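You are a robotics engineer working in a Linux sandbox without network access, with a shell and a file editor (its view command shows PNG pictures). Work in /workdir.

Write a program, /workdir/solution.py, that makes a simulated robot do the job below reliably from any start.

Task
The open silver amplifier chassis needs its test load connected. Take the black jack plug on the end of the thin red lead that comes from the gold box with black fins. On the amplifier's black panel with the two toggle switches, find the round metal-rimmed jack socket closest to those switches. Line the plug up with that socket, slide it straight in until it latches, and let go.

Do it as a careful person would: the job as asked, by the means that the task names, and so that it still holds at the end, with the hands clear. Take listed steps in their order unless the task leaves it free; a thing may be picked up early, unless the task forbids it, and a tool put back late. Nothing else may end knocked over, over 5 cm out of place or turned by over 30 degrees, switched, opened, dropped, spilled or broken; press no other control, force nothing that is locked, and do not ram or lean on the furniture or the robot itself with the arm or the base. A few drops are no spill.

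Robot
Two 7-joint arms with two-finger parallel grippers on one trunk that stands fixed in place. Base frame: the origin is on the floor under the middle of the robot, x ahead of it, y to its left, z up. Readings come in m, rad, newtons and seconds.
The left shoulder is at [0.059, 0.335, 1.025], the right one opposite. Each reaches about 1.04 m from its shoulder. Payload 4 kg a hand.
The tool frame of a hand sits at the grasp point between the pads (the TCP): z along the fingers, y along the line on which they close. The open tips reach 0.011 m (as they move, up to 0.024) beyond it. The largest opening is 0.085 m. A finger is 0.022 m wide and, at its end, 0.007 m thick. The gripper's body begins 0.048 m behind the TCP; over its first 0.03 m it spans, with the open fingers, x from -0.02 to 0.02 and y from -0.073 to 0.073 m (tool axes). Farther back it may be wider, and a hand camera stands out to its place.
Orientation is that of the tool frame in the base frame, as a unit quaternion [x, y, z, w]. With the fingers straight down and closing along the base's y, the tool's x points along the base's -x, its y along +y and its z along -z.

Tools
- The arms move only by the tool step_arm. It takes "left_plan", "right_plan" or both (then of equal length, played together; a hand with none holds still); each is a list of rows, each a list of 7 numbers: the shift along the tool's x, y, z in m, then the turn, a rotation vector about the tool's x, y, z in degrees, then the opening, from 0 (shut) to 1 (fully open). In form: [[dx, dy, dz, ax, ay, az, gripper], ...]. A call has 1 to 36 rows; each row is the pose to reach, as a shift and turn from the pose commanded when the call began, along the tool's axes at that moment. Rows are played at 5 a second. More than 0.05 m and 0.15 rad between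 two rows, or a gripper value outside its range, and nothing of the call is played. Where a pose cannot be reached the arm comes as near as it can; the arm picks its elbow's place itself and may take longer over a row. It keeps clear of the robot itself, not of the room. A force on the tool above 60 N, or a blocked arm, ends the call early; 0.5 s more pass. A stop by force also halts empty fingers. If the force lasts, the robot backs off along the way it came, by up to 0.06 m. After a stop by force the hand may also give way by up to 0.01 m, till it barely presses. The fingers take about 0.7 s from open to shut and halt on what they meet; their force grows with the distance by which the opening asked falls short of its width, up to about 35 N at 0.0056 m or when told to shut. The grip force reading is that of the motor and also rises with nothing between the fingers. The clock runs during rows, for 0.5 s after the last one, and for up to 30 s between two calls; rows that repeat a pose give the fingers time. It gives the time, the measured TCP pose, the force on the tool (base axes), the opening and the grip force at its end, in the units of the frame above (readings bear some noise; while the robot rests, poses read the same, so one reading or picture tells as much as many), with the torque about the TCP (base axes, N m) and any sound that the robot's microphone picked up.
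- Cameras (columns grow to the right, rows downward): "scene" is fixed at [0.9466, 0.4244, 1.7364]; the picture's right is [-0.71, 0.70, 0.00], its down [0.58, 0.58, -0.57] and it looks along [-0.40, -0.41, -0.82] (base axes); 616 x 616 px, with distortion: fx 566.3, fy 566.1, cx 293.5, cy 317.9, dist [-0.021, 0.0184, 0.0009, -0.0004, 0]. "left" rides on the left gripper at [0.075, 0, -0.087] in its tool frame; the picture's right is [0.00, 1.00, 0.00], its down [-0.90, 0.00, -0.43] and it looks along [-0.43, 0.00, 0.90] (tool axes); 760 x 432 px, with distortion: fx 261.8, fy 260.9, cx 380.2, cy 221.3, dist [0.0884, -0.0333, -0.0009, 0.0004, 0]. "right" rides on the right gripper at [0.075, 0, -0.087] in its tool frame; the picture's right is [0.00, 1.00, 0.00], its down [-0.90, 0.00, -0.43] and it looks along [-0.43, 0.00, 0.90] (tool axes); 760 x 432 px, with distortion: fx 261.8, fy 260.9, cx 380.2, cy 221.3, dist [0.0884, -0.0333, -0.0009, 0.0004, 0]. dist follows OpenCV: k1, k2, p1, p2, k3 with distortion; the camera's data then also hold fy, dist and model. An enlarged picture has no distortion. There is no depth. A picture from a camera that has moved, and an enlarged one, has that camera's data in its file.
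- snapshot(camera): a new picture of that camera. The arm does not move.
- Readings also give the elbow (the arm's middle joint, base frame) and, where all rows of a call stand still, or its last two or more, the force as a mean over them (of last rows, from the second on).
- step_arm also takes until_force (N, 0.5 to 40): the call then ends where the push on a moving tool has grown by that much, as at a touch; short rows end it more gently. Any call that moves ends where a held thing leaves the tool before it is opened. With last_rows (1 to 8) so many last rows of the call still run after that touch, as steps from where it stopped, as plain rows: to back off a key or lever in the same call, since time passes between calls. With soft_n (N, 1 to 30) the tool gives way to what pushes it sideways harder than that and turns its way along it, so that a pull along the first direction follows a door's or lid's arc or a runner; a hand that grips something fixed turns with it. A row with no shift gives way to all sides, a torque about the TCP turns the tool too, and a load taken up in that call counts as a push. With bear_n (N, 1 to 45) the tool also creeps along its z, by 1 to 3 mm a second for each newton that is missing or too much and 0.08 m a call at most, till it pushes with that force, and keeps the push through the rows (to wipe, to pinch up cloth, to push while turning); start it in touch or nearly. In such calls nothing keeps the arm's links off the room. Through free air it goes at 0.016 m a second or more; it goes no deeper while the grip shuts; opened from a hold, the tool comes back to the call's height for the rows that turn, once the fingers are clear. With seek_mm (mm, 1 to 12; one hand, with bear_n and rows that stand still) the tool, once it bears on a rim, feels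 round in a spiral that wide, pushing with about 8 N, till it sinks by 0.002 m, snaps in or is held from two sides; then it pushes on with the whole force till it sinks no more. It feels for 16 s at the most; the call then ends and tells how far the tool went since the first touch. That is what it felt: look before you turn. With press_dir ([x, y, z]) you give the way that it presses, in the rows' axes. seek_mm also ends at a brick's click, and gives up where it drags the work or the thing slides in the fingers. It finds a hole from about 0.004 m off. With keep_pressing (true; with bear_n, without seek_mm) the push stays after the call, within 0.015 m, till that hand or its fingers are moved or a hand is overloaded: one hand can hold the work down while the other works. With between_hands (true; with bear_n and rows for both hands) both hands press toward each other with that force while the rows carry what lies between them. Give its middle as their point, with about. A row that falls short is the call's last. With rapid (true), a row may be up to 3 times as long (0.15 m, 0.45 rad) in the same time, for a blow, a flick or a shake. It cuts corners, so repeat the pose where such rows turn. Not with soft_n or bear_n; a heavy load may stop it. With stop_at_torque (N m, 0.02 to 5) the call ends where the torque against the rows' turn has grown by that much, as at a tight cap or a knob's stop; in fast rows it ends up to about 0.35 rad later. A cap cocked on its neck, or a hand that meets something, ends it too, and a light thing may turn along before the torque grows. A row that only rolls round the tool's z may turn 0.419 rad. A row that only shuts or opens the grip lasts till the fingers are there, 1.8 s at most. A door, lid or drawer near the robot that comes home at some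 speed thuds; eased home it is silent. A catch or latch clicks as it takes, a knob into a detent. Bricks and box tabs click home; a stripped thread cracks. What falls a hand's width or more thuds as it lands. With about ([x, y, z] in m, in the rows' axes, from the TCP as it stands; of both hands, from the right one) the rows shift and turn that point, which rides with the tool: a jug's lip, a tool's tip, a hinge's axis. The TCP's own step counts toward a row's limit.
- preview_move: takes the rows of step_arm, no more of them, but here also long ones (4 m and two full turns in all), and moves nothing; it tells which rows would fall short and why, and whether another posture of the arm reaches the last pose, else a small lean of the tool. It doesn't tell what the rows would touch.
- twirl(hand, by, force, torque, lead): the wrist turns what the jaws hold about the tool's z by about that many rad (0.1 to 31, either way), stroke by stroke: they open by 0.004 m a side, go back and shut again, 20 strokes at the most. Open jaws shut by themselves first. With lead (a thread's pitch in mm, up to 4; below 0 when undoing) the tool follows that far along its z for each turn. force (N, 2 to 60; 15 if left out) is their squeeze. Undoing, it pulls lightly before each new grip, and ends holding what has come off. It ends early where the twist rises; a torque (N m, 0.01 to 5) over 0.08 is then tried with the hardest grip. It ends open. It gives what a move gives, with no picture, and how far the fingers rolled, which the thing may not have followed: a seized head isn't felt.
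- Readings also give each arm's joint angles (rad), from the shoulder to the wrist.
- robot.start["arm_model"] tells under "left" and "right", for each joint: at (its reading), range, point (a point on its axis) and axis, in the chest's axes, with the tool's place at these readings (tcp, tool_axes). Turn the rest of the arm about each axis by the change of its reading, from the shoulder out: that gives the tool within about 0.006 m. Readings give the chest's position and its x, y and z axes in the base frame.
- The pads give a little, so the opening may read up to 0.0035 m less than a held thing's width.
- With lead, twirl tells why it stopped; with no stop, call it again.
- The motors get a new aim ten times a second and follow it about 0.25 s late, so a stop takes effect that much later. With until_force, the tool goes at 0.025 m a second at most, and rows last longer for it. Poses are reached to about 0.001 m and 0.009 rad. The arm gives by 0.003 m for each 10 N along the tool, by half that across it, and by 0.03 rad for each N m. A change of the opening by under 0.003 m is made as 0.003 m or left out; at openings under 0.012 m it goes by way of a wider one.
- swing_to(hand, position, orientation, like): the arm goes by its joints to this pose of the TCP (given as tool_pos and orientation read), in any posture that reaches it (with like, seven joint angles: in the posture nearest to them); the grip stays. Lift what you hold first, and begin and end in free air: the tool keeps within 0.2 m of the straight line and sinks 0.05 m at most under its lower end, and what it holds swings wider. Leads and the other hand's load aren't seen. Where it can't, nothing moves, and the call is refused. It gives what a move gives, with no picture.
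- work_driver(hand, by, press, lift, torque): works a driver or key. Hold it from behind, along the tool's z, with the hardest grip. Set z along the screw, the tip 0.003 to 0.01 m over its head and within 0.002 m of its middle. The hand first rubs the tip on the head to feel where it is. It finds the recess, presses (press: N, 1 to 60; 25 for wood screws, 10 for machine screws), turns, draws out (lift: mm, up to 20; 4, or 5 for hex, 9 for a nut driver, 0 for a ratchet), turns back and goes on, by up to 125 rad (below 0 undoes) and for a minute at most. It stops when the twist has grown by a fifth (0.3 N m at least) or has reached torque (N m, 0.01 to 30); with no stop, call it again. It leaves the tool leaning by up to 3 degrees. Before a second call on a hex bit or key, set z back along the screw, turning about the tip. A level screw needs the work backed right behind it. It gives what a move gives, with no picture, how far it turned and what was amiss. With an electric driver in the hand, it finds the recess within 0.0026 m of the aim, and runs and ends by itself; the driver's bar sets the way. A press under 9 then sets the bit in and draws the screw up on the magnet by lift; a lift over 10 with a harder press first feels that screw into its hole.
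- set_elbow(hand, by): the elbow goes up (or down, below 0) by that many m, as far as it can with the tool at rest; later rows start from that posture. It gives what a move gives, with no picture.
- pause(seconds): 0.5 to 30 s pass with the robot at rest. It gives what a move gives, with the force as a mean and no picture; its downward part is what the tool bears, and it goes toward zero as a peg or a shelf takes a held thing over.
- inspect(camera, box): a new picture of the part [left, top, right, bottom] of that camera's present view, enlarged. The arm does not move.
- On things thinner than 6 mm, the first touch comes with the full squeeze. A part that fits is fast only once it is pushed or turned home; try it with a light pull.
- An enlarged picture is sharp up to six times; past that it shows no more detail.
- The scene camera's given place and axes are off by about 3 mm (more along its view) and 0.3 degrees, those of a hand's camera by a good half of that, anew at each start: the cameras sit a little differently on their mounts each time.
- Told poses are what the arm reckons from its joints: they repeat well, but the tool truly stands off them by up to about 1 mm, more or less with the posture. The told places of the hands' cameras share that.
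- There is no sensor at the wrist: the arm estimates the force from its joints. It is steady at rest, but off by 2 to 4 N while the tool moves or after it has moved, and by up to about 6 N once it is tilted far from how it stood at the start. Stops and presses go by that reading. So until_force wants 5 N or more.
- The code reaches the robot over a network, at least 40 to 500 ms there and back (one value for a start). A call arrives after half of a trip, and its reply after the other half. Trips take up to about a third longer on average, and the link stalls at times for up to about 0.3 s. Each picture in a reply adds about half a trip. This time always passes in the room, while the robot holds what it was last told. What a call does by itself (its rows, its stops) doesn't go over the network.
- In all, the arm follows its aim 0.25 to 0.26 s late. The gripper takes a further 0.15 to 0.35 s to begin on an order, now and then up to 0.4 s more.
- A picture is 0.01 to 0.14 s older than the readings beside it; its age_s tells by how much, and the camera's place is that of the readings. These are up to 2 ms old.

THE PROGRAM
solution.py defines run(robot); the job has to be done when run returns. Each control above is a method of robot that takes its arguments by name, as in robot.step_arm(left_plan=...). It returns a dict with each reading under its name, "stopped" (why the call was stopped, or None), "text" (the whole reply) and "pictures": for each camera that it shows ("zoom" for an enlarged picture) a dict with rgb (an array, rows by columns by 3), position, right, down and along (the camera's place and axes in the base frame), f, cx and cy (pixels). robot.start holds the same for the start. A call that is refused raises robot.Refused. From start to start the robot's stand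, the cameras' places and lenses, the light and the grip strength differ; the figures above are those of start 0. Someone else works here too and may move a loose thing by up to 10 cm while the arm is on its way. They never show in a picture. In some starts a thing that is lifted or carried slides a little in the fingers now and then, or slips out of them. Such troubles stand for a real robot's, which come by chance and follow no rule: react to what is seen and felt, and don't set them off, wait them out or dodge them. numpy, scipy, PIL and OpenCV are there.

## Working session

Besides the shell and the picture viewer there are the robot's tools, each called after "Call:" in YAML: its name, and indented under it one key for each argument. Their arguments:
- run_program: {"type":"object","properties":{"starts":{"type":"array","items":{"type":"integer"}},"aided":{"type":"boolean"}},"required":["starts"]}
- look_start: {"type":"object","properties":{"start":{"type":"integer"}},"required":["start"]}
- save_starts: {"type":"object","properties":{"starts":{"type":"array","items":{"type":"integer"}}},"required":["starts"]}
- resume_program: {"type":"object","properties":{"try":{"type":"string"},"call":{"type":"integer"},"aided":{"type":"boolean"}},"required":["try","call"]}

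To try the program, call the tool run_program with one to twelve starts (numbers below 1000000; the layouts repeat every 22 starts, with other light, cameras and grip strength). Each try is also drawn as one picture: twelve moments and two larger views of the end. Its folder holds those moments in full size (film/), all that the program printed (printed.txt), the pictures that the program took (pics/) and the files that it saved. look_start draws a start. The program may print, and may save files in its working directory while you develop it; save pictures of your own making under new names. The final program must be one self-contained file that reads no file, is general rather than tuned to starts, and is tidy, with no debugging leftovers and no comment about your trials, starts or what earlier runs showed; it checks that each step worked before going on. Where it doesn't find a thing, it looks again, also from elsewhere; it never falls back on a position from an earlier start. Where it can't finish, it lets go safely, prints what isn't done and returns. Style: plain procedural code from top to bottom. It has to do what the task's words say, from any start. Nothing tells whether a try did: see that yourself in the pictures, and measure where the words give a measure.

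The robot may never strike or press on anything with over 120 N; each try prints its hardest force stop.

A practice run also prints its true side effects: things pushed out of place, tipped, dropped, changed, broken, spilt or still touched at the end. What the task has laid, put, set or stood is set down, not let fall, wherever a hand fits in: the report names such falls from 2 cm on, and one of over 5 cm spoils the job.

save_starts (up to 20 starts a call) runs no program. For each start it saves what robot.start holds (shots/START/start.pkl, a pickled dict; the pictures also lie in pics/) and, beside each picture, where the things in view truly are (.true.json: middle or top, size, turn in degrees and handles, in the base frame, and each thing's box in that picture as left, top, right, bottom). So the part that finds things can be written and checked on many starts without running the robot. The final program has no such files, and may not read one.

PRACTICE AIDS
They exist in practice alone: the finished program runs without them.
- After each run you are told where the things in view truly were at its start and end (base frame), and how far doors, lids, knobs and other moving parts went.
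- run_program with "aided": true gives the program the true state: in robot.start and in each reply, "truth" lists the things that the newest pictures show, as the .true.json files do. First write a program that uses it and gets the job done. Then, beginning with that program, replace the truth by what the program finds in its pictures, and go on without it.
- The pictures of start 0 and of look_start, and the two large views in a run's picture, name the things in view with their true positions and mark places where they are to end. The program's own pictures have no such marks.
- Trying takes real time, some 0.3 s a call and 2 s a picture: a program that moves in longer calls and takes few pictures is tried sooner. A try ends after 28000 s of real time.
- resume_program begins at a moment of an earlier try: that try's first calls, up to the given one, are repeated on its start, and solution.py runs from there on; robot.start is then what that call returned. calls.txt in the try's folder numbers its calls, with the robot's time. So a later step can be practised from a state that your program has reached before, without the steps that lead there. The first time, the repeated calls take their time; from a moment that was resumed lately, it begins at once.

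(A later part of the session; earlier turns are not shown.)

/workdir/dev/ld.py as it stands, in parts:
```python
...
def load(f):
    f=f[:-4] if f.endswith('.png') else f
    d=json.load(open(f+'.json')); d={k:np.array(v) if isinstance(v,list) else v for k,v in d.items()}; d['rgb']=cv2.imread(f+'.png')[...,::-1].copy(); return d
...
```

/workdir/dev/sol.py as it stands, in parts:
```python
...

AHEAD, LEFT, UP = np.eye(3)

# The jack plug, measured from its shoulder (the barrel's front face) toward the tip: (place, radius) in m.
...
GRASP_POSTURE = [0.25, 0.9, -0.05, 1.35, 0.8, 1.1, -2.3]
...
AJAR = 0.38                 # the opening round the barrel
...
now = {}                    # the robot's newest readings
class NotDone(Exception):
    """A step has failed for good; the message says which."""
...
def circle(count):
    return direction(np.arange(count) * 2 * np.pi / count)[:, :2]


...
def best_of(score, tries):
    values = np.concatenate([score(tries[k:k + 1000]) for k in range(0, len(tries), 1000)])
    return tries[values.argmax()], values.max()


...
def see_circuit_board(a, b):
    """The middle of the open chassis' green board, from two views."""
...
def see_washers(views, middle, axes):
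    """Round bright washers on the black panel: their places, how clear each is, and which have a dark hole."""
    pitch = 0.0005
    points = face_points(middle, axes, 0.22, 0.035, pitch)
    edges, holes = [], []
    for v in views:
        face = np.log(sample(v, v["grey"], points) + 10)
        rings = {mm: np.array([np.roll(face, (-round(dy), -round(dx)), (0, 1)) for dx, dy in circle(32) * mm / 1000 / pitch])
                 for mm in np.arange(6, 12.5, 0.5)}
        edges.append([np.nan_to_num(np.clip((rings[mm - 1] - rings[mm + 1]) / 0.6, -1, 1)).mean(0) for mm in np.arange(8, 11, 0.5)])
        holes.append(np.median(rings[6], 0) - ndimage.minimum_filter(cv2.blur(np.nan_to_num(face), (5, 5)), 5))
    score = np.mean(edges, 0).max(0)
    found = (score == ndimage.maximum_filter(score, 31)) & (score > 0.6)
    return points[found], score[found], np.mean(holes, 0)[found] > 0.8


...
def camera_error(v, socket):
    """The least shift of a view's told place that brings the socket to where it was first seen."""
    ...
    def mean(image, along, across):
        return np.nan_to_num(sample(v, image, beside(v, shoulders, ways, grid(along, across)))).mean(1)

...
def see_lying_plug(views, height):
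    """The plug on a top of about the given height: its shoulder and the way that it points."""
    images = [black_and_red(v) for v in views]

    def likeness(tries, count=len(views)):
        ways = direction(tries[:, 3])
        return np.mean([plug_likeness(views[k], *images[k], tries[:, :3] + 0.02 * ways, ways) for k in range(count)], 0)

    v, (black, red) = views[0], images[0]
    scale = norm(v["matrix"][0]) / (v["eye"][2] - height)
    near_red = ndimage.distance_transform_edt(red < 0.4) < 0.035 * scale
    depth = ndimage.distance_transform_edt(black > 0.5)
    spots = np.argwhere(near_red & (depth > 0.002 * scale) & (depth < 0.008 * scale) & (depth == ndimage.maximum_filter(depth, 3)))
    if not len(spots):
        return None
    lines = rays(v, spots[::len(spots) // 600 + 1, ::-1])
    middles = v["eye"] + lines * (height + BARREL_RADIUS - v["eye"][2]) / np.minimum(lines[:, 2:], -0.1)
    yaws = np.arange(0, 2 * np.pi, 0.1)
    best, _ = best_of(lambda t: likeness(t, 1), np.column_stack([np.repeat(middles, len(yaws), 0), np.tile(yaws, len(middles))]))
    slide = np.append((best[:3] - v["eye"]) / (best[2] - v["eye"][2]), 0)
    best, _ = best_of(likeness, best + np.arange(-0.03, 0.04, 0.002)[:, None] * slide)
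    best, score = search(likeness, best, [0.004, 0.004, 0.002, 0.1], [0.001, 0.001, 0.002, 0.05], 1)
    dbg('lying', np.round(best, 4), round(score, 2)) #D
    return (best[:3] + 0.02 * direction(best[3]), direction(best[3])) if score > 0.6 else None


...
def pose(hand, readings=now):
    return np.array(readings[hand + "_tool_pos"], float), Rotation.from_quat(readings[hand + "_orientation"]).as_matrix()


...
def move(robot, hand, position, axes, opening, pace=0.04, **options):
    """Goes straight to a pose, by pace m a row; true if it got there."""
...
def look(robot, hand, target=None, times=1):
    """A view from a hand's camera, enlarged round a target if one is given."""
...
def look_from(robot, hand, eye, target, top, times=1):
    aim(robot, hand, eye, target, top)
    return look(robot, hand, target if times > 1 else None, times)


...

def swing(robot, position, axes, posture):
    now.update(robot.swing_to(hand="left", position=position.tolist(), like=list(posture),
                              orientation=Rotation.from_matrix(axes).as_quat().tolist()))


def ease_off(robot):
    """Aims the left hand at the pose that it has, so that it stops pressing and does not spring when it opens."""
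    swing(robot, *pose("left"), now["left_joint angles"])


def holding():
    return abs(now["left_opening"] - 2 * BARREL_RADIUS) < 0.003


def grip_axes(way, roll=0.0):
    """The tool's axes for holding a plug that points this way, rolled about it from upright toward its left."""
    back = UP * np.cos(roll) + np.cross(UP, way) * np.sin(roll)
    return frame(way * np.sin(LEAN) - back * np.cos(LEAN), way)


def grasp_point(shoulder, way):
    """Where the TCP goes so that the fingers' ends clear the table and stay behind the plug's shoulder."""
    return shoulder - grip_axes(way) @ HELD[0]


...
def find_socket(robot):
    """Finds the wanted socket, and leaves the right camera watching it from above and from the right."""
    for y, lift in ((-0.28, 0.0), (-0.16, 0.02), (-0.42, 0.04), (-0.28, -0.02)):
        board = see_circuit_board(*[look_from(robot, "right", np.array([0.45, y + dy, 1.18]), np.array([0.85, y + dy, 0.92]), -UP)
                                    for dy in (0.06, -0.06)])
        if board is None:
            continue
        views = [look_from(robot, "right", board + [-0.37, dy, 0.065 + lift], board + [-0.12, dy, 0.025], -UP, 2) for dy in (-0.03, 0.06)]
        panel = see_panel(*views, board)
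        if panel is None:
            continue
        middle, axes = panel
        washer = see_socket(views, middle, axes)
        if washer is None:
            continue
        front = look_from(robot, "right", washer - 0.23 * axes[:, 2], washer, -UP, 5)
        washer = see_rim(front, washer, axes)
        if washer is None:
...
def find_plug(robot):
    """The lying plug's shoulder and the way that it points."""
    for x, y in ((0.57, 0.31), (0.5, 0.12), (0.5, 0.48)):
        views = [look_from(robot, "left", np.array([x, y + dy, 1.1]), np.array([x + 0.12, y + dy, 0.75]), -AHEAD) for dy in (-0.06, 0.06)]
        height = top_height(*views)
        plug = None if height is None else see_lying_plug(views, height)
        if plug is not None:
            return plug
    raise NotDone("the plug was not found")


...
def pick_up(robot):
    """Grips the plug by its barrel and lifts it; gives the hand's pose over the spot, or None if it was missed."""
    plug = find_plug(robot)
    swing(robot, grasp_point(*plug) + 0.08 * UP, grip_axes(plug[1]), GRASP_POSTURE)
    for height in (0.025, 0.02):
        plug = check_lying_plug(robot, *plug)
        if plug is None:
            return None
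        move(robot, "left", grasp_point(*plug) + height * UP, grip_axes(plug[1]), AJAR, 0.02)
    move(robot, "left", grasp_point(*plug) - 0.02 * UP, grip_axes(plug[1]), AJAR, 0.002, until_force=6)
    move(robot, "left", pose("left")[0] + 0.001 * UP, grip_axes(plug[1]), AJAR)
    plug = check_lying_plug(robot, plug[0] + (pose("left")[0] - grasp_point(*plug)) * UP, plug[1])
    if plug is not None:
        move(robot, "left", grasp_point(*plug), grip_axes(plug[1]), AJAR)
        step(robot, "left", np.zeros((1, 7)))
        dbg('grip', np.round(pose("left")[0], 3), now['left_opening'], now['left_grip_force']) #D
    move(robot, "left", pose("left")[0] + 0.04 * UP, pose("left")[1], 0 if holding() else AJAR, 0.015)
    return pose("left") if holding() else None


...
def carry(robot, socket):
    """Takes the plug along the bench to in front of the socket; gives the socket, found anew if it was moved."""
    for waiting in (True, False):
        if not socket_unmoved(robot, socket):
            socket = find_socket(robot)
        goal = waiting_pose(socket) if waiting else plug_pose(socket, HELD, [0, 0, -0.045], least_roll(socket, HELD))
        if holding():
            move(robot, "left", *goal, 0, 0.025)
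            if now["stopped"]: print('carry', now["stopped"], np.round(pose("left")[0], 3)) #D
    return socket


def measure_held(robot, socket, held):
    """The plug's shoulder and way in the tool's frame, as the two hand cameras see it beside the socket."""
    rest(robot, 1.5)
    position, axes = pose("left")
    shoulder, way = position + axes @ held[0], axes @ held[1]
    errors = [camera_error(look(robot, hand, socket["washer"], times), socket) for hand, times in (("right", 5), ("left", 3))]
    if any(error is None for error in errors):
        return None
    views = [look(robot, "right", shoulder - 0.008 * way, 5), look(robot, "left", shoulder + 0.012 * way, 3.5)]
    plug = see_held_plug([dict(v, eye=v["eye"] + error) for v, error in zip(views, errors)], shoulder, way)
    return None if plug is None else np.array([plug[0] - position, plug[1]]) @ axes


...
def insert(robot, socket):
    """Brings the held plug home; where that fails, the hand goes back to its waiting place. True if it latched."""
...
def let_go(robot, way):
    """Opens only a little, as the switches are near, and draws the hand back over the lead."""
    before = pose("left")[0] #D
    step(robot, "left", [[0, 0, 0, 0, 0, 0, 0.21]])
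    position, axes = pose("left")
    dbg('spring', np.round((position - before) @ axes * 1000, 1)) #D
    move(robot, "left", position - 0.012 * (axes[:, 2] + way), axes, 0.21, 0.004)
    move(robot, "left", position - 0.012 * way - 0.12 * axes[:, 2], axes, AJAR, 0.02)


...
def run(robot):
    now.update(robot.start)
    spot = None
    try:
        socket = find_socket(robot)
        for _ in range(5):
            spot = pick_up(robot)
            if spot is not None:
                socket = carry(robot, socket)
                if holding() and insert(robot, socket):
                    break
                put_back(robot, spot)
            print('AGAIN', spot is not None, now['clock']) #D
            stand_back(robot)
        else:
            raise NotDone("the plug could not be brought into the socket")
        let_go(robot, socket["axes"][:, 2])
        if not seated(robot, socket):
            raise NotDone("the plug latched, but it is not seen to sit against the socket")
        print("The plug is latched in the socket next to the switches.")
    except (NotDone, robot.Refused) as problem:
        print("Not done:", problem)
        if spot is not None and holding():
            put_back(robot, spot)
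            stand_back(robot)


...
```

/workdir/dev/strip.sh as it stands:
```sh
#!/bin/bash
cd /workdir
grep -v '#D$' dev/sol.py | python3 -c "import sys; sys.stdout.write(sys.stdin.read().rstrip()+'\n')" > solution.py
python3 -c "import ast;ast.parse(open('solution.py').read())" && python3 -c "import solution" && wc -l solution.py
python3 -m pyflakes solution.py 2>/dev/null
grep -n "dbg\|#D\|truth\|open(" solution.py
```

```bash
cd /workdir && python3 -c "
from PIL import Image
a=Image.open('runs/037_start6595/film.png').crop((800,790,1200,910)).resize((1600,480),Image.LANCZOS)
b=Image.open('runs/036_start32/film.png').crop((800,790,1200,910)).resize((1600,480),Image.LANCZOS)
c=Image.open('runs/037_start6595/pics/100_zoom.png').convert('RGB')
m=Image.new('RGB',(1600,960+c.size[1]));m.paste(a,(0,0));m.paste(b,(0,480));m.paste(c,(0,960));m.save('pics/goalcheck.png')"
grep -il goal shots/*/pics/*.true.json start0/pics/*.json 2>/dev/null | head -3; python3 - <<'EOF'
import json,glob
for f in sorted(glob.glob('/workdir/shots/*/pics/*.true.json'))[:40]:
    d=json.load(open(f))
    items=d if isinstance(d,list) else d.get('things',d)
    for t in items:
        if isinstance(t,dict) and ('plug' in t.get('name','') or 'jack' in t.get('name','')): print(f[15:],t)
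    
EOF
```

```text
0/pics/000_left.true.json {'name': 'speaker plug', 'centre': [0.628, 0.43, 0.752], 'size': [0.013, 0.013, 0.07], 'yaw': -177.0, 'tilt': 90, 'foot_top_z': [0.745, 0.758], 'box': [450, 242, 486, 248]}
0/pics/000_left.true.json {'name': 'internal speaker jack', 'centre': [0.714, -0.274, 0.896], 'size': [0.016, 0.016, 0.033], 'yaw': -91.0, 'tilt': 90, 'foot_top_z': [0.888, 0.904], 'box': [95, 319, 107, 326]}
0/pics/000_right.true.json {'name': 'speaker plug', 'centre': [0.628, 0.43, 0.752], 'size': [0.013, 0.013, 0.07], 'yaw': -177.0, 'tilt': 90, 'foot_top_z': [0.745, 0.758], 'box': [596, 253, 631, 260]}
0/pics/000_right.true.json {'name': 'internal speaker jack', 'centre': [0.714, -0.274, 0.896], 'size': [0.016, 0.016, 0.033], 'yaw': -91.0, 'tilt': 90, 'foot_top_z': [0.888, 0.904], 'box': [286, 323, 296, 331]}
0/pics/000_scene.true.json {'name': 'speaker plug', 'centre': [0.628, 0.43, 0.752], 'size': [0.013, 0.013, 0.07], 'yaw': -177.0, 'tilt': 90, 'foot_top_z': [0.745, 0.758], 'box': [407, 532, 446, 569]}
0/pics/000_scene.true.json {'name': 'internal speaker jack', 'centre': [0.714, -0.274, 0.896], 'size': [0.016, 0.016, 0.033], 'yaw': -91.0, 'tilt': 90, 'foot_top_z': [0.888, 0.904]}
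1/pics/000_left.true.json {'name': 'speaker plug', 'centre': [0.628, 0.33, 0.752], 'size': [0.013, 0.013, 0.07], 'yaw': -177.0, 'tilt': 90, 'foot_top_z': [0.745, 0.758], 'box': [430, 258, 461, 264]}
1/pics/000_left.true.json {'name': 'internal speaker jack', 'centre': [0.714, -0.374, 0.896], 'size': [0.016, 0.016, 0.033], 'yaw': -91.0, 'tilt': 90, 'foot_top_z': [0.888, 0.904], 'box': [100, 331, 112, 338]}
1/pics/000_right.true.json {'name': 'speaker plug', 'centre': [0.628, 0.33, 0.752], 'size': [0.013, 0.013, 0.07], 'yaw': -177.0, 'tilt': 90, 'foot_top_z': [0.745, 0.758], 'box': [640, 255, 679, 262]}
1/pics/000_right.true.json {'name': 'internal speaker jack', 'centre': [0.714, -0.374, 0.896], 'size': [0.016, 0.016, 0.033], 'yaw': -91.0, 'tilt': 90, 'foot_top_z': [0.888, 0.904], 'box': [291, 337, 303, 346]}
1/pics/000_scene.true.json {'name': 'speaker plug', 'centre': [0.628, 0.33, 0.752], 'size': [0.013, 0.013, 0.07], 'yaw': -177.0, 'tilt': 90, 'foot_top_z': [0.745, 0.758], 'box': [484, 380, 512, 395]}
1/pics/000_scene.true.json {'name': 'internal speaker jack', 'centre': [0.714, -0.374, 0.896], 'size': [0.016, 0.016, 0.033], 'yaw': -91.0, 'tilt': 90, 'foot_top_z': [0.888, 0.904]}
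10/pics/000_left.true.json {'name': 'speaker plug', 'centre': [0.628, 0.33, 0.752], 'size': [0.013, 0.013, 0.07], 'yaw': -177.0, 'tilt': 90, 'foot_top_z': [0.745, 0.758], 'box': [434, 260, 467, 266]}
10/pics/000_left.true.json {'name': 'internal speaker jack', 'centre': [0.714, -0.374, 0.896], 'size': [0.016, 0.016, 0.033], 'yaw': -91.0, 'tilt': 90, 'foot_top_z': [0.888, 0.904], 'box': [98, 336, 110, 343]}
10/pics/000_right.true.json {'name': 'speaker plug', 'centre': [0.628, 0.33, 0.752], 'size': [0.013, 0.013, 0.07], 'yaw': -177.0, 'tilt': 90, 'foot_top_z': [0.745, 0.758], 'box': [613, 239, 652, 246]}
10/pics/000_right.true.json {'name': 'internal speaker jack', 'centre': [0.714, -0.374, 0.896], 'size': [0.016, 0.016, 0.033], 'yaw': -91.0, 'tilt': 90, 'foot_top_z': [0.888, 0.904]}
10/pics/000_scene.true.json {'name': 'speaker plug', 'centre': [0.628, 0.33, 0.752], 'size': [0.013, 0.013, 0.07], 'yaw': -177.0, 'tilt': 90, 'foot_top_z': [0.745, 0.758], 'box': [334, 519, 369, 565]}
10/pics/000_scene.true.json {'name': 'internal speaker jack', 'centre': [0.714, -0.374, 0.896], 'size': [0.016, 0.016, 0.033], 'yaw': -91.0, 'tilt': 90, 'foot_top_z': [0.888, 0.904]}
11/pics/000_left.true.json {'name': 'speaker plug', 'centre': [0.628, 0.38, 0.752], 'size': [0.013, 0.013, 0.07], 'yaw': -177.0, 'tilt': 90, 'foot_top_z': [0.745, 0.758]}
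11/pics/000_left.true.json {'name': 'internal speaker jack', 'centre': [0.714, -0.324, 0.896], 'size': [0.016, 0.016, 0.033], 'yaw': -91.0, 'tilt': 90, 'foot_top_z': [0.888, 0.904], 'box': [124, 345, 135, 351]}
11/pics/000_right.true.json {'name': 'speaker plug', 'centre': [0.628, 0.38, 0.752], 'size': [0.013, 0.013, 0.07], 'yaw': -177.0, 'tilt': 90, 'foot_top_z': [0.745, 0.758], 'box': [588, 256, 623, 262]}
11/pics/000_right.true.json {'name': 'internal speaker jack', 'centre': [0.714, -0.324, 0.896], 'size': [0.016, 0.016, 0.033], 'yaw': -91.0, 'tilt': 90, 'foot_top_z': [0.888, 0.904], 'box': [288, 326, 297, 333]}
11/pics/000_scene.true.json {'name': 'speaker plug', 'centre': [0.628, 0.38, 0.752], 'size': [0.013, 0.013, 0.07], 'yaw': -177.0, 'tilt': 90, 'foot_top_z': [0.745, 0.758], 'box': [471, 343, 499, 357]}
11/pics/000_scene.true.json {'name': 'internal speaker jack', 'centre': [0.714, -0.324, 0.896], 'size': [0.016, 0.016, 0.033], 'yaw': -91.0, 'tilt': 90, 'foot_top_z': [0.888, 0.904]}
12/pics/000_left.true.json {'name': 'speaker plug', 'centre': [0.628, 0.33, 0.752], 'size': [0.013, 0.013, 0.07], 'yaw': -177.0, 'tilt': 90, 'foot_top_z': [0.745, 0.758], 'box': [456, 262, 475, 267]}
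12/pics/000_left.true.json {'name': 'internal speaker jack', 'centre': [0.714, -0.374, 0.896], 'size': [0.016, 0.016, 0.033], 'yaw': -91.0, 'tilt': 90, 'foot_top_z': [0.888, 0.904], 'box': [102, 341, 115, 349]}
12/pics/000_right.true.json {'name': 'speaker plug', 'centre': [0.628, 0.33, 0.752], 'size': [0.013, 0.013, 0.07], 'yaw': -177.0, 'tilt': 90, 'foot_top_z': [0.745, 0.758], 'box': [574, 261, 608, 266]}
12/pics/000_right.true.json {'name': 'internal speaker jack', 'centre': [0.714, -0.374, 0.896], 'size': [0.016, 0.016, 0.033], 'yaw': -91.0, 'tilt': 90, 'foot_top_z': [0.888, 0.904], 'box': [275, 331, 284, 338]}
12/pics/000_scene.true.json {'name': 'speaker plug', 'centre': [0.628, 0.33, 0.752], 'size': [0.013, 0.013, 0.07], 'yaw': -177.0, 'tilt': 90, 'foot_top_z': [0.745, 0.758], 'box': [305, 525, 325, 566]}
12/pics/000_scene.true.json {'name': 'internal speaker jack', 'centre': [0.714, -0.374, 0.896], 'size': [0.016, 0.016, 0.033], 'yaw': -91.0, 'tilt': 90, 'foot_top_z': [0.888, 0.904]}
13/pics/000_left.true.json {'name': 'speaker plug', 'centre': [0.628, 0.38, 0.752], 'size': [0.013, 0.013, 0.07], 'yaw': -177.0, 'tilt': 90, 'foot_top_z': [0.745, 0.758], 'box': [467, 252, 507, 260]}
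13/pics/000_left.true.json {'name': 'internal speaker jack', 'centre': [0.714, -0.324, 0.896], 'size': [0.016, 0.016, 0.033], 'yaw': -91.0, 'tilt': 90, 'foot_top_z': [0.888, 0.904], 'box': [34, 347, 51, 357]}
13/pics/000_right.true.json {'name': 'speaker plug', 'centre': [0.628, 0.38, 0.752], 'size': [0.013, 0.013, 0.07], 'yaw': -177.0, 'tilt': 90, 'foot_top_z': [0.745, 0.758], 'box': [630, 238, 672, 244]}
13/pics/000_right.true.json {'name': 'internal speaker jack', 'centre': [0.714, -0.324, 0.896], 'size': [0.016, 0.016, 0.033], 'yaw': -91.0, 'tilt': 90, 'foot_top_z': [0.888, 0.904], 'box': [272, 317, 280, 326]}
13/pics/000_scene.true.json {'name': 'speaker plug', 'centre': [0.628, 0.38, 0.752], 'size': [0.013, 0.013, 0.07], 'yaw': -177.0, 'tilt': 90, 'foot_top_z': [0.745, 0.758], 'box': [475, 422, 512, 430]}
13/pics/000_scene.true.json {'name': 'internal speaker jack', 'centre': [0.714, -0.324, 0.896], 'size': [0.016, 0.016, 0.033], 'yaw': -91.0, 'tilt': 90, 'foot_top_z': [0.888, 0.904]}
14/pics/000_left.true.json {'name': 'speaker plug', 'centre': [0.628, 0.33, 0.752], 'size': [0.013, 0.013, 0.07], 'yaw': -177.0, 'tilt': 90, 'foot_top_z': [0.745, 0.758], 'box': [446, 249, 487, 257]}
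14/pics/000_left.true.json {'name': 'internal speaker jack', 'centre': [0.714, -0.374, 0.896], 'size': [0.016, 0.016, 0.033], 'yaw': -91.0, 'tilt': 90, 'foot_top_z': [0.888, 0.904], 'box': [14, 341, 33, 361]}
14/pics/000_right.true.json {'name': 'speaker plug', 'centre': [0.628, 0.33, 0.752], 'size': [0.013, 0.013, 0.07], 'yaw': -177.0, 'tilt': 90, 'foot_top_z': [0.745, 0.758], 'box': [577, 262, 610, 267]}
14/pics/000_right.true.json {'name': 'internal speaker jack', 'centre': [0.714, -0.374, 0.896], 'size': [0.016, 0.016, 0.033], 'yaw': -91.0, 'tilt': 90, 'foot_top_z': [0.888, 0.904], 'box': [284, 329, 293, 337]}
14/pics/000_scene.true.json {'name': 'speaker plug', 'centre': [0.628, 0.33, 0.752], 'size': [0.013, 0.013, 0.07], 'yaw': -177.0, 'tilt': 90, 'foot_top_z': [0.745, 0.758], 'box': [461, 497, 506, 518]}
14/pics/000_scene.true.json {'name': 'internal speaker jack', 'centre': [0.714, -0.374, 0.896], 'size': [0.016, 0.016, 0.033], 'yaw': -91.0, 'tilt': 90, 'foot_top_z': [0.888, 0.904]}
15/pics/000_left.true.json {'name': 'speaker plug', 'centre': [0.628, 0.38, 0.752], 'size': [0.013, 0.013, 0.07], 'yaw': -177.0, 'tilt': 90, 'foot_top_z': [0.745, 0.758], 'box': [469, 241, 508, 249]}
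15/pics/000_left.true.json {'name': 'internal speaker jack', 'centre': [0.714, -0.324, 0.896], 'size': [0.016, 0.016, 0.033], 'yaw': -91.0, 'tilt': 90, 'foot_top_z': [0.888, 0.904], 'box': [62, 331, 78, 340]}
15/pics/000_right.true.json {'name': 'speaker plug', 'centre': [0.628, 0.38, 0.752], 'size': [0.013, 0.013, 0.07], 'yaw': -177.0, 'tilt': 90, 'foot_top_z': [0.745, 0.758], 'box': [587, 260, 622, 266]}
15/pics/000_right.true.json {'name': 'internal speaker jack', 'centre': [0.714, -0.324, 0.896], 'size': [0.016, 0.016, 0.033], 'yaw': -91.0, 'tilt': 90, 'foot_top_z': [0.888, 0.904], 'box': [282, 330, 292, 338]}
15/pics/000_scene.true.json {'name': 'speaker plug', 'centre': [0.628, 0.38, 0.752], 'size': [0.013, 0.013, 0.07], 'yaw': -177.0, 'tilt': 90, 'foot_top_z': [0.745, 0.758], 'box': [471, 445, 508, 452]}
15/pics/000_scene.true.json {'name': 'internal speaker jack', 'centre': [0.714, -0.324, 0.896], 'size': [0.016, 0.016, 0.033], 'yaw': -91.0, 'tilt': 90, 'foot_top_z': [0.888, 0.904]}
16/pics/000_left.true.json {'name': 'speaker plug', 'centre': [0.628, 0.33, 0.752], 'size': [0.013, 0.013, 0.07], 'yaw': -177.0, 'tilt': 90, 'foot_top_z': [0.745, 0.758], 'box': [433, 242, 470, 249]}
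16/pics/000_left.true.json {'name': 'internal speaker jack', 'centre': [0.714, -0.374, 0.896], 'size': [0.016, 0.016, 0.033], 'yaw': -91.0, 'tilt': 90, 'foot_top_z': [0.888, 0.904], 'box': [30, 327, 49, 345]}
16/pics/000_right.true.json {'name': 'speaker plug', 'centre': [0.628, 0.33, 0.752], 'size': [0.013, 0.013, 0.07], 'yaw': -177.0, 'tilt': 90, 'foot_top_z': [0.745, 0.758], 'box': [624, 247, 665, 253]}
16/pics/000_right.true.json {'name': 'internal speaker jack', 'centre': [0.714, -0.374, 0.896], 'size': [0.016, 0.016, 0.033], 'yaw': -91.0, 'tilt': 90, 'foot_top_z': [0.888, 0.904], 'box': [272, 328, 283, 337]}
16/pics/000_scene.true.json {'name': 'speaker plug', 'centre': [0.628, 0.33, 0.752], 'size': [0.013, 0.013, 0.07], 'yaw': -177.0, 'tilt': 90, 'foot_top_z': [0.745, 0.758], 'box': [483, 341, 510, 357]}
16/pics/000_scene.true.json {'name': 'internal speaker jack', 'centre': [0.714, -0.374, 0.896], 'size': [0.016, 0.016, 0.033], 'yaw': -91.0, 'tilt': 90, 'foot_top_z': [0.888, 0.904]}
17/pics/000_left.true.json {'name': 'speaker plug', 'centre': [0.628, 0.38, 0.752], 'size': [0.013, 0.013, 0.07], 'yaw': -177.0, 'tilt': 90, 'foot_top_z': [0.745, 0.758], 'box': [468, 244, 507, 251]}
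17/pics/000_left.true.json {'name': 'internal speaker jack', 'centre': [0.714, -0.324, 0.896], 'size': [0.016, 0.016, 0.033], 'yaw': -91.0, 'tilt': 90, 'foot_top_z': [0.888, 0.904], 'box': [59, 332, 74, 341]}
17/pics/000_right.true.json {'name': 'speaker plug', 'centre': [0.628, 0.38, 0.752], 'size': [0.013, 0.013, 0.07], 'yaw': -177.0, 'tilt': 90, 'foot_top_z': [0.745, 0.758], 'box': [648, 247, 688, 253]}
17/pics/000_right.true.json {'name': 'internal speaker jack', 'centre': [0.714, -0.324, 0.896], 'size': [0.016, 0.016, 0.033], 'yaw': -91.0, 'tilt': 90, 'foot_top_z': [0.888, 0.904], 'box': [293, 328, 304, 337]}
17/pics/000_scene.true.json {'name': 'speaker plug', 'centre': [0.628, 0.38, 0.752], 'size': [0.013, 0.013, 0.07], 'yaw': -177.0, 'tilt': 90, 'foot_top_z': [0.745, 0.758], 'box': [487, 400, 519, 411]}
17/pics/000_scene.true.json {'name': 'internal speaker jack', 'centre': [0.714, -0.324, 0.896], 'size': [0.016, 0.016, 0.033], 'yaw': -91.0, 'tilt': 90, 'foot_top_z': [0.888, 0.904]}
18/pics/000_left.true.json {'name': 'speaker plug', 'centre': [0.628, 0.38, 0.752], 'size': [0.013, 0.013, 0.07], 'yaw': -177.0, 'tilt': 90, 'foot_top_z': [0.745, 0.758], 'box': [453, 263, 478, 269]}
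18/pics/000_left.true.json {'name': 'internal speaker jack', 'centre': [0.714, -0.324, 0.896], 'size': [0.016, 0.016, 0.033], 'yaw': -91.0, 'tilt': 90, 'foot_top_z': [0.888, 0.904], 'box': [118, 339, 131, 347]}
18/pics/000_right.true.json {'name': 'speaker plug', 'centre': [0.628, 0.38, 0.752], 'size': [0.013, 0.013, 0.07], 'yaw': -177.0, 'tilt': 90, 'foot_top_z': [0.745, 0.758], 'box': [592, 256, 627, 262]}
18/pics/000_right.true.json {'name': 'internal speaker jack', 'centre': [0.714, -0.324, 0.896], 'size': [0.016, 0.016, 0.033], 'yaw': -91.0, 'tilt': 90, 'foot_top_z': [0.888, 0.904], 'box': [298, 325, 307, 332]}
18/pics/000_scene.true.json {'name': 'speaker plug', 'centre': [0.628, 0.38, 0.752], 'size': [0.013, 0.013, 0.07], 'yaw': -177.0, 'tilt': 90, 'foot_top_z': [0.745, 0.758], 'box': [472, 275, 491, 299]}
18/pics/000_scene.true.json {'name': 'internal speaker jack', 'centre': [0.714, -0.324, 0.896], 'size': [0.016, 0.016, 0.033], 'yaw': -91.0, 'tilt': 90, 'foot_top_z': [0.888, 0.904], 'box': [322, 594, 349, 618]}
19/pics/000_left.true.json {'name': 'speaker plug', 'centre': [0.628, 0.38, 0.752], 'size': [0.013, 0.013, 0.07], 'yaw': -177.0, 'tilt': 90, 'foot_top_z': [0.745, 0.758], 'box': [461, 255, 494, 261]}
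19/pics/000_left.true.json {'name': 'internal speaker jack', 'centre': [0.714, -0.324, 0.896], 'size': [0.016, 0.016, 0.033], 'yaw': -91.0, 'tilt': 90, 'foot_top_z': [0.888, 0.904], 'box': [138, 326, 150, 334]}
19/pics/000_right.true.json {'name': 'speaker plug', 'centre': [0.628, 0.38, 0.752], 'size': [0.013, 0.013, 0.07], 'yaw': -177.0, 'tilt': 90, 'foot_top_z': [0.745, 0.758], 'box': [599, 265, 636, 272]}
19/pics/000_right.true.json {'name': 'internal speaker jack', 'centre': [0.714, -0.324, 0.896], 'size': [0.016, 0.016, 0.033], 'yaw': -91.0, 'tilt': 90, 'foot_top_z': [0.888, 0.904], 'box': [280, 340, 291, 348]}
19/pics/000_scene.true.json {'name': 'speaker plug', 'centre': [0.628, 0.38, 0.752], 'size': [0.013, 0.013, 0.07], 'yaw': -177.0, 'tilt': 90, 'foot_top_z': [0.745, 0.758], 'box': [483, 453, 521, 462]}
19/pics/000_scene.true.json {'name': 'internal speaker jack', 'centre': [0.714, -0.324, 0.896], 'size': [0.016, 0.016, 0.033], 'yaw': -91.0, 'tilt': 90, 'foot_top_z': [0.888, 0.904]}
2/pics/000_left.true.json {'name': 'speaker plug', 'centre': [0.628, 0.38, 0.752], 'size': [0.013, 0.013, 0.07], 'yaw': -177.0, 'tilt': 90, 'foot_top_z': [0.745, 0.758], 'box': [440, 260, 470, 266]}
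2/pics/000_left.true.json {'name': 'internal speaker jack', 'centre': [0.714, -0.324, 0.896], 'size': [0.016, 0.016, 0.033], 'yaw': -91.0, 'tilt': 90, 'foot_top_z': [0.888, 0.904], 'box': [124, 331, 136, 339]}
2/pics/000_right.true.json {'name': 'speaker plug', 'centre': [0.628, 0.38, 0.752], 'size': [0.013, 0.013, 0.07], 'yaw': -177.0, 'tilt': 90, 'foot_top_z': [0.745, 0.758], 'box': [575, 254, 612, 260]}
2/pics/000_right.true.json {'name': 'internal speaker jack', 'centre': [0.714, -0.324, 0.896], 'size': [0.016, 0.016, 0.033], 'yaw': -91.0, 'tilt': 90, 'foot_top_z': [0.888, 0.904]}
2/pics/000_scene.true.json {'name': 'speaker plug', 'centre': [0.628, 0.38, 0.752], 'size': [0.013, 0.013, 0.07], 'yaw': -177.0, 'tilt': 90, 'foot_top_z': [0.745, 0.758], 'box': [492, 394, 519, 410]}
2/pics/000_scene.true.json {'name': 'internal speaker jack', 'centre': [0.714, -0.324, 0.896], 'size': [0.016, 0.016, 0.033], 'yaw': -91.0, 'tilt': 90, 'foot_top_z': [0.888, 0.904]}
20/pics/000_left.true.json {'name': 'speaker plug', 'centre': [0.628, 0.38, 0.752], 'size': [0.013, 0.013, 0.07], 'yaw': -177.0, 'tilt': 90, 'foot_top_z': [0.745, 0.758], 'box': [457, 263, 472, 268]}
20/pics/000_left.true.json {'name': 'internal speaker jack', 'centre': [0.714, -0.324, 0.896], 'size': [0.016, 0.016, 0.033], 'yaw': -91.0, 'tilt': 90, 'foot_top_z': [0.888, 0.904], 'box': [119, 339, 131, 345]}
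```

View /workdir/pics/goalcheck.png

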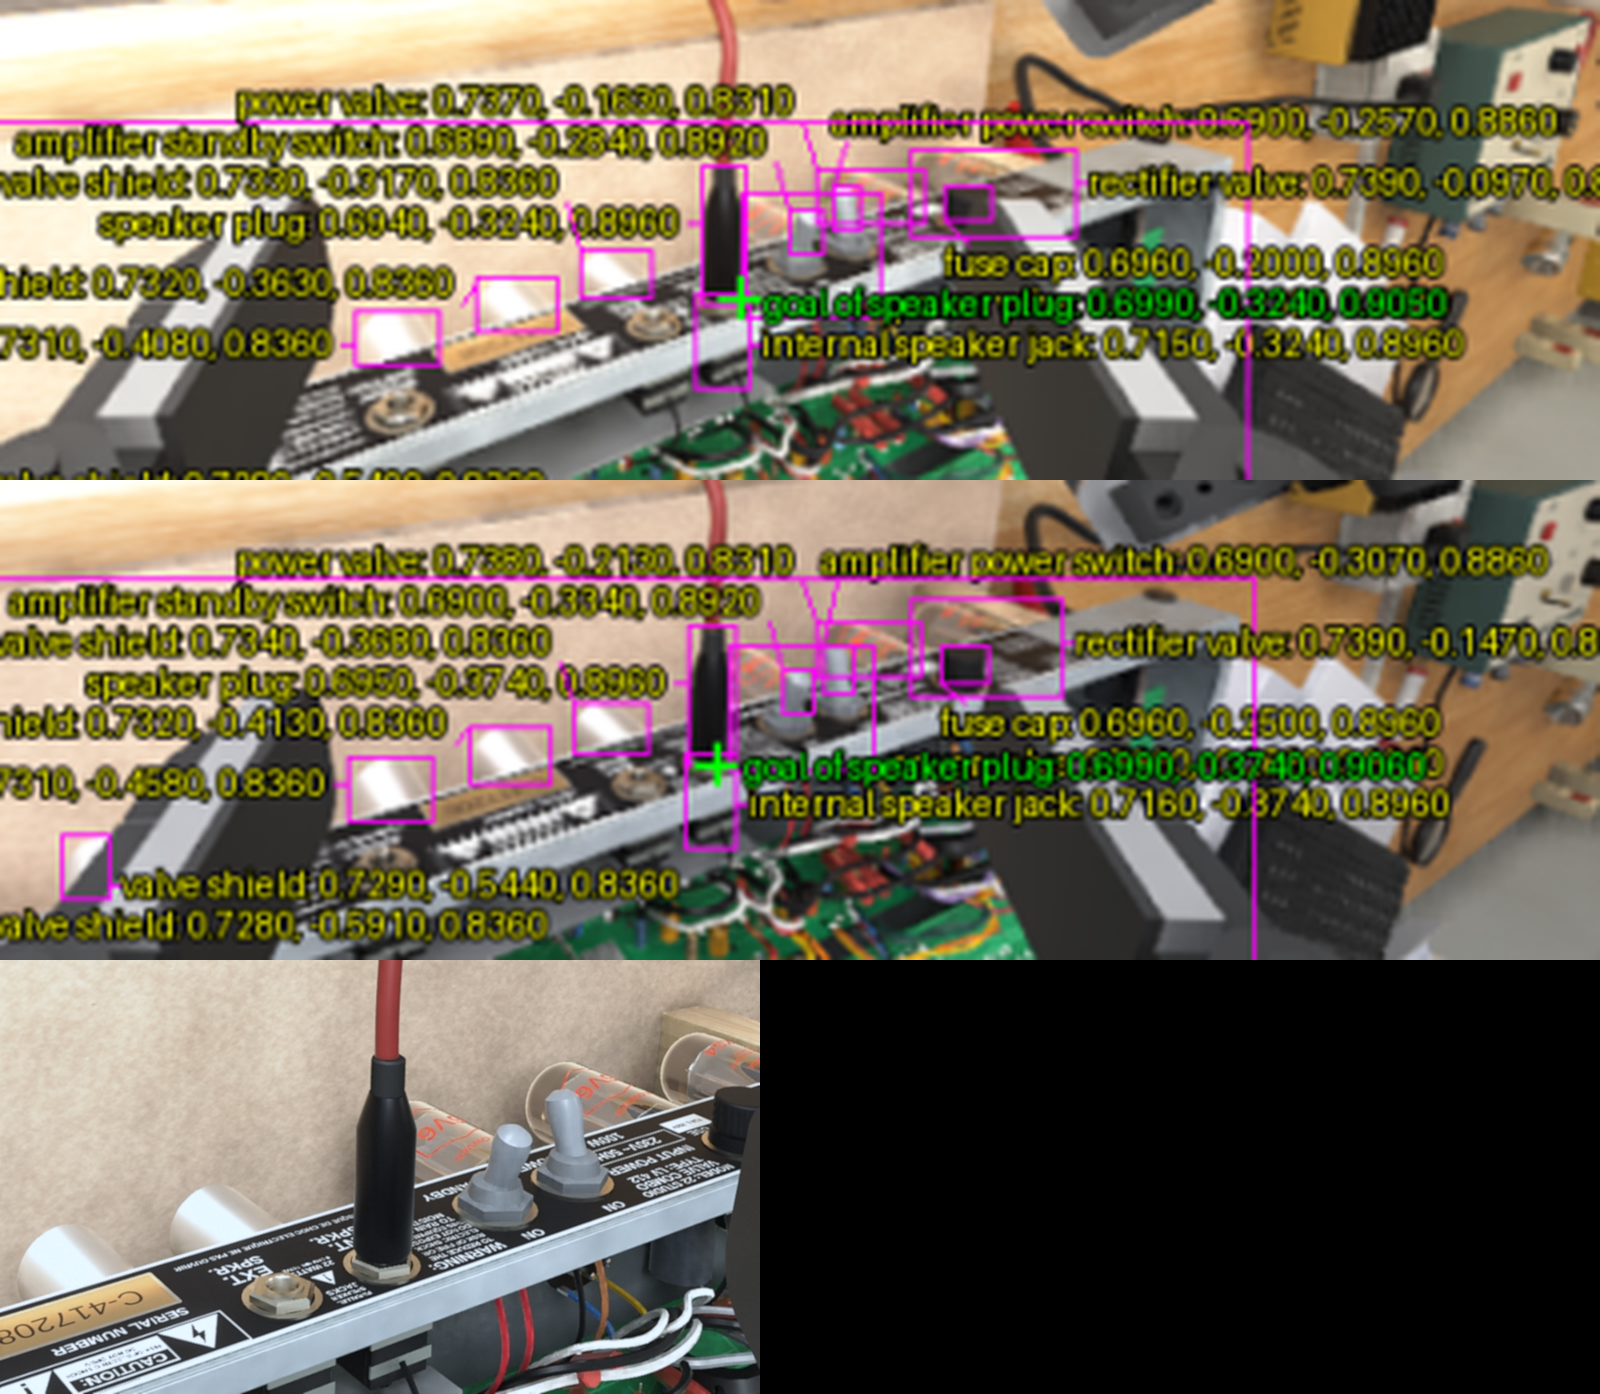

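```bash
cd /workdir && grep -l "carry" runs/0[23]*/printed.txt; python3 - <<'EOF'
p='dev/sol.py'
s=open(p).read()
def rep(a,b):
    global s
    assert s.count(a)==1,(s.count(a),a)
    s=s.replace(a,b)
rep('''def swing(robot, position, axes, posture):
    now.update(robot.swing_to(hand="left", position=position.tolist(), like=list(posture),
                              orientation=Rotation.from_matrix(axes).as_quat().tolist()))
''','''def swing(robot, position, axes, posture):
    """Takes the left hand to a pose by its joints, in the posture nearest to the given one; true if it could."""
    try:
        now.update(robot.swing_to(hand="left", position=position.tolist(), like=list(posture),
                                  orientation=Rotation.from_matrix(axes).as_quat().tolist()))
    except robot.Refused:
        return False
    return not now["stopped"]
''')
rep('''    swing(robot, grasp_point(*plug) + 0.08 * UP, grip_axes(plug[1]), GRASP_POSTURE)
''','''    if not swing(robot, grasp_point(*plug) + 0.08 * UP, grip_axes(plug[1]), GRASP_POSTURE):
        return None
''')
rep('''    """Takes the plug along the bench to in front of the socket; gives the socket, found anew if it was moved."""
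''','''    """Takes the plug along the bench to in front of the socket.

    Gives the socket, found anew if it was moved, and whether the plug has arrived."""
''')
rep('''            if now["stopped"]: print('carry', now["stopped"], np.round(pose("left")[0], 3)) #D
    return socket
''','''            if now["stopped"]: print('carry', now["stopped"], np.round(pose("left")[0], 3)) #D
        if now["stopped"] or not holding():
            return socket, False
    return socket, True
''')
rep('''                socket = carry(robot, socket)
                if holding() and insert(robot, socket):
''','''                socket, arrived = carry(robot, socket)
                if arrived and insert(robot, socket):
''')
rep('''    """Opens only a little, as the switches are near, and draws the hand back over the lead."""
''','''    """Opens only a little, as the switches are near, and draws the hand back over the lead; true if it came clear."""
''')
rep('''    move(robot, "left", position - 0.012 * way - 0.12 * axes[:, 2], axes, AJAR, 0.02)
''','''    return move(robot, "left", position - 0.012 * way - 0.12 * axes[:, 2], axes, AJAR, 0.02)
''')
rep('''        let_go(robot, socket["axes"][:, 2])
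''','''        if not let_go(robot, socket["axes"][:, 2]):
            raise NotDone("the plug latched, but the hand did not come clear of it")
''')
rep('''        edges.append([np.nan_to_num(np.clip((rings[mm - 1] - rings[mm + 1]) / 0.6, -1, 1)).mean(0) for mm in np.arange(8, 11, 0.5)])
''','''        edges.append([np.nan_to_num(np.clip((rings[mm - 1] - rings[mm + 1]) / 0.6, -1, 1)).mean(0)
                      for mm in np.arange(8, 11, 0.5)])
''')
rep('''    spots = np.argwhere(near_red & (depth > 0.002 * scale) & (depth < 0.008 * scale) & (depth == ndimage.maximum_filter(depth, 3)))
''','''    ridge = depth == ndimage.maximum_filter(depth, 3)
    spots = np.argwhere(near_red & ridge & (depth > 0.002 * scale) & (depth < 0.008 * scale))
''')
rep('''        views = [look_from(robot, "right", board + [-0.37, dy, 0.065 + lift], board + [-0.12, dy, 0.025], -UP, 2) for dy in (-0.03, 0.06)]
''','''        views = [look_from(robot, "right", board + [-0.37, dy, 0.065 + lift], board + [-0.12, dy, 0.025], -UP, 2)
                 for dy in (-0.03, 0.06)]
''')
rep('''        board = see_circuit_board(*[look_from(robot, "right", np.array([0.45, y + dy, 1.18]), np.array([0.85, y + dy, 0.92]), -UP)
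                                    for dy in (0.06, -0.06)])
''','''        views = [look_from(robot, "right", np.array([0.45, y + dy, 1.18]), np.array([0.85, y + dy, 0.92]), -UP)
                 for dy in (0.06, -0.06)]
        board = see_circuit_board(*views)
''')
rep('''        views = [look_from(robot, "left", np.array([x, y + dy, 1.1]), np.array([x + 0.12, y + dy, 0.75]), -AHEAD) for dy in (-0.06, 0.06)]
''','''        views = [look_from(robot, "left", np.array([x, y + dy, 1.1]), np.array([x + 0.12, y + dy, 0.75]), -AHEAD)
                 for dy in (-0.06, 0.06)]
''')
rep('''    best, _ = best_of(lambda t: likeness(t, 1), np.column_stack([np.repeat(middles, len(yaws), 0), np.tile(yaws, len(middles))]))
''','''    guesses = np.column_stack([np.repeat(middles, len(yaws), 0), np.tile(yaws, len(middles))])
    best, _ = best_of(lambda tries: likeness(tries, 1), guesses)
''')
rep('''    errors = [camera_error(look(robot, hand, socket["washer"], times), socket) for hand, times in (("right", 5), ("left", 3))]
''','''    errors = [camera_error(look(robot, hand, socket["washer"], times), socket)
              for hand, times in (("right", 5), ("left", 3))]
''')
rep('''        rings = {mm: np.array([np.roll(face, (-round(dy), -round(dx)), (0, 1)) for dx, dy in circle(32) * mm / 1000 / pitch])
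                 for mm in np.arange(6, 12.5, 0.5)}
''','''        spokes = circle(32) / 1000 / pitch
        rings = {mm: np.array([np.roll(face, (-round(dy), -round(dx)), (0, 1)) for dx, dy in spokes * mm])
                 for mm in np.arange(6, 12.5, 0.5)}
''')
rep('''AHEAD, LEFT, UP = np.eye(3)
''','''AHEAD = np.array([1.0, 0.0, 0.0])
UP = np.array([0.0, 0.0, 1.0])
''')
open(p,'w').write(s)
EOF
grep -n "LEFT\b" dev/sol.py; dev/strip.sh; awk 'length>122 {print length": "$0}' solution.py
python3 - <<'EOF'
import ast,re
src=open('/workdir/solution.py').read()
t=ast.parse(src)
names=[n.name for n in t.body if isinstance(n,(ast.FunctionDef,ast.ClassDef))]+[x.id for n in t.body if isinstance(n,ast.Assign) for x in ast.walk(n.targets[0]) if isinstance(x,ast.Name)]
print('unused:',[n for n in names if len(re.findall(r'\b'+n+r'\b',src))<2])
for f in t.body:
    if isinstance(f,ast.FunctionDef):
        st={x.id for x in ast.walk(f) if isinstance(x,ast.Name) and isinstance(x.ctx,ast.Store)}|{a.arg for a in f.args.args}
        ld={x.id for x in ast.walk(f) if isinstance(x,ast.Name) and isinstance(x.ctx,ast.Load)}
        if st-ld-{'_'}: print(f.name,st-ld-{'_'})
EOF
```

```text
711 solution.py
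125:         inside, outside = [sample(v, v["grey"], middles + (tries[:, 2, None, None] + d) * spokes) for d in (-0.0002, 0.0002)]
127:         score, warp = cv2.findTransformECC(socket["print"], seen, np.float32([[1, 0, column], [0, 1, row]]), cv2.MOTION_AFFINE)
125:     step(robot, hand, [[*shift * k / count, *np.degrees(turn) * k / count, opening] for k in range(1, count + 1)], **options)
128:     step(robot, "left", np.column_stack([path @ socket["axes"].T @ pose("left")[1], turns, 0 * rows]), about=tip, until_force=8)
unused: ['run']
```

```bash
cd /workdir && cp solution.py dev/final_candidate.py && cat dev/final_candidate.py - > solution.py <<'EOF'


_carry, _count = carry, [0]


def carry(robot, socket):
    socket, arrived = _carry(robot, socket)
    _count[0] += 1
    if _count[0] == 1:
        print("forced: carry failed", arrived)
        return socket, False
    if socket["mouth"][1] > -0.3:
        raise NotDone("forced give-up")
    return socket, arrived
EOF
```

```text
(no output)
```

Call:
run_program:
  starts: [1040,7606]

```text
start 1040: the program ran to its end; ended at 154 s after 75 calls; force stops 0; side effects: none; picture: runs/038_start1040/film.png
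truly, at the start (base frame, m): speaker plug middle [0.628, 0.43, 0.752], turned -177.0 degrees; internal speaker jack middle [0.714, -0.274, 0.896], turned -91.0 degrees; fuse cap middle [0.694, -0.15, 0.896], turned -91.0 degrees; amplifier power switch middle [0.689, -0.207, 0.886], turned to -18.0 degrees (shut -18.0, open 18.0); amplifier standby switch middle [0.688, -0.234, 0.892], turned to 18.0 degrees (shut -18.0, open 18.0)
truly, at the end (base frame, m): speaker plug middle [0.633, 0.405, 0.752], turned -71.0 degrees; internal speaker jack middle [0.714, -0.274, 0.896], turned -91.0 degrees; amplifier standby switch middle [0.688, -0.234, 0.892], turned to 18.0 degrees (shut -18.0, open 18.0); valve shield middle [0.73, -0.358, 0.836], turned -91.0 degrees; valve shield middle [0.731, -0.313, 0.836], turned -91.0 degrees; amplifier power switch middle [0.689, -0.207, 0.886], turned to -18.0 degrees (shut -18.0, open 18.0); valve shield middle [0.727, -0.491, 0.836], turned -91.0 degrees; valve shield middle [0.732, -0.268, 0.836], turned -91.0 degrees; valve shield middle [0.726, -0.536, 0.836], turned -91.0 degrees; amplifier chassis middle [0.786, -0.281, 0.858], turned -91.0 degrees; fuse cap middle [0.694, -0.15, 0.896], turned -91.0 degrees; volume knob middle [0.876, -0.454, 0.89], turned to -140.0 degrees (shut -140.0, open 140.0); power valve middle [0.734, -0.183, 0.831], turned -91.0 degrees; treble knob middle [0.88, -0.314, 0.89], turned to -50.0 degrees (shut -140.0, open 140.0); pine corner stand middle [0.769, -0.507, 0.815], turned -91.0 degrees; fibreboard middle [0.804, -0.356, 0.753], turned -91.0 degrees
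truly, parts that move: amplifier power switch turns from -18 (shut) to 18 (open) degrees: -18 at the start, -18 to -18 on the way, -18 at the end; amplifier standby switch turns from -18 (shut) to 18 (open) degrees: 18 at the start, 18 to 18 on the way, 18 at the end; bass knob turns from -140 (shut) to 140 (open) degrees: -50 at the start, -50 to -50 on the way, -50 at the end; treble knob turns from -140 (shut) to 140 (open) degrees: -50 at the start, -50 to -50 on the way, -50 at the end; reverb knob turns from -140 (shut) to 140 (open) degrees: -50 at the start, -50 to -50 on the way, -50 at the end; volume knob turns from -140 (shut) to 140 (open) degrees: -140 at the start, -140 to -140 on the way, -140 at the end; right power valve retainer turns from 0 (shut) to 14 (open) degrees: -0 at the start, -0 to -0 on the way, -0 at the end; left power valve retainer turns from 0 (shut) to 14 (open) degrees: -0 at the start, -0 to -0 on the way, -0 at the end
forced: carry failed True
Not done: forced give-up

start 7606: the program ran to its end; ended at 189 s after 112 calls; force stops 0; side effects: none; picture: runs/038_start7606/film.png
truly, at the start (base frame, m): speaker plug middle [0.628, 0.33, 0.752], turned -177.0 degrees; fuse cap middle [0.694, -0.25, 0.896], turned -91.0 degrees
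truly, at the end (base frame, m): speaker plug middle [0.694, -0.374, 0.896], turned -93.0 degrees; internal speaker jack middle [0.715, -0.374, 0.896], turned -91.0 degrees; amplifier power switch middle [0.69, -0.307, 0.886], turned to -18.0 degrees (shut -18.0, open 18.0); amplifier standby switch middle [0.689, -0.334, 0.892], turned to 18.0 degrees (shut -18.0, open 18.0); fuse cap middle [0.695, -0.25, 0.896], turned -91.0 degrees; power valve middle [0.735, -0.283, 0.831], turned -91.0 degrees; valve shield middle [0.733, -0.368, 0.836], turned -91.0 degrees; power valve middle [0.737, -0.213, 0.831], turned -91.0 degrees; valve shield middle [0.731, -0.458, 0.836], turned -91.0 degrees; valve shield middle [0.729, -0.544, 0.836], turned -91.0 degrees; valve shield middle [0.732, -0.413, 0.836], turned -91.0 degrees; amplifier chassis middle [0.787, -0.381, 0.858], turned -91.0 degrees; valve shield middle [0.727, -0.591, 0.836], turned -91.0 degrees; rectifier valve middle [0.739, -0.147, 0.833], turned -91.0 degrees; valve shield middle [0.726, -0.636, 0.836], turned -91.0 degrees; bass knob middle [0.883, -0.315, 0.89], turned to -50.0 degrees (shut -140.0, open 140.0)
truly, parts that move: amplifier power switch turns from -18 (shut) to 18 (open) degrees: -18 at the start, -18 to -18 on the way, -18 at the end; amplifier standby switch turns from -18 (shut) to 18 (open) degrees: 18 at the start, 18 to 18 on the way, 18 at the end; reverb knob turns from -140 (shut) to 140 (open) degrees: -50 at the start, -50 to -50 on the way, -50 at the end; bass knob turns from -140 (shut) to 140 (open) degrees: -50 at the start, -50 to -50 on the way, -50 at the end; treble knob turns from -140 (shut) to 140 (open) degrees: -50 at the start, -50 to -50 on the way, -50 at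 the end; right power valve retainer turns from 0 (shut) to 14 (open) degrees: -0 at the start, -0 to -0 on the way, -0 at the end; left power valve retainer turns from 0 (shut) to 14 (open) degrees: -0 at the start, -0 to -0 on the way, -0 at the end; rectifier retainer turns from 0 (shut) to 14 (open) degrees: -0 at the start, -0 to -0 on the way, -0 at the end
forced: carry failed True
The plug is latched in the socket next to the switches.
```

```bash
cd /workdir && dev/strip.sh && cmp solution.py dev/final_candidate.py && echo same && grep -c forced solution.py; grep -n "#" solution.py
```

```text
711 solution.py
15:# The jack plug, measured from its shoulder (the barrel's front face) toward the tip: (place, radius) in m.
21:WASHER_RADIUS = 0.0086      # a socket's metal rim
22:SOCKET_HEIGHT = 0.004       # how far its mouth stands out from the panel
24:PRINT_SIZE = np.array([0.035, 0.018])   # half the patch of the panel by which the socket is known again
31:LEAN = np.radians(40)       # the hand leans back over the lead, so that it stays clear of the panel
32:HELD = np.array([[0.01, 0.0, 0.0355], [np.cos(LEAN), 0.0, np.sin(LEAN)]])   # plug's shoulder and way, tool frame
33:AJAR = 0.38                 # the opening round the barrel
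34:SLANT = 18                  # degrees by which the plug is slanted while its tip finds the hole
36:now = {}                    # the robot's newest readings
43:# ---------------------------------------------------------------- geometry
82:# ---------------------------------------------------------------- pictures
131:# ---------------------------------------------------------------- seeing the amplifier
256:# ---------------------------------------------------------------- seeing the plug
371:# ---------------------------------------------------------------- moving and looking
475:# ---------------------------------------------------------------- the steps of the job
612:    for k in range(5):          # each stop lands a little off, so the sideways error is averaged over them
```

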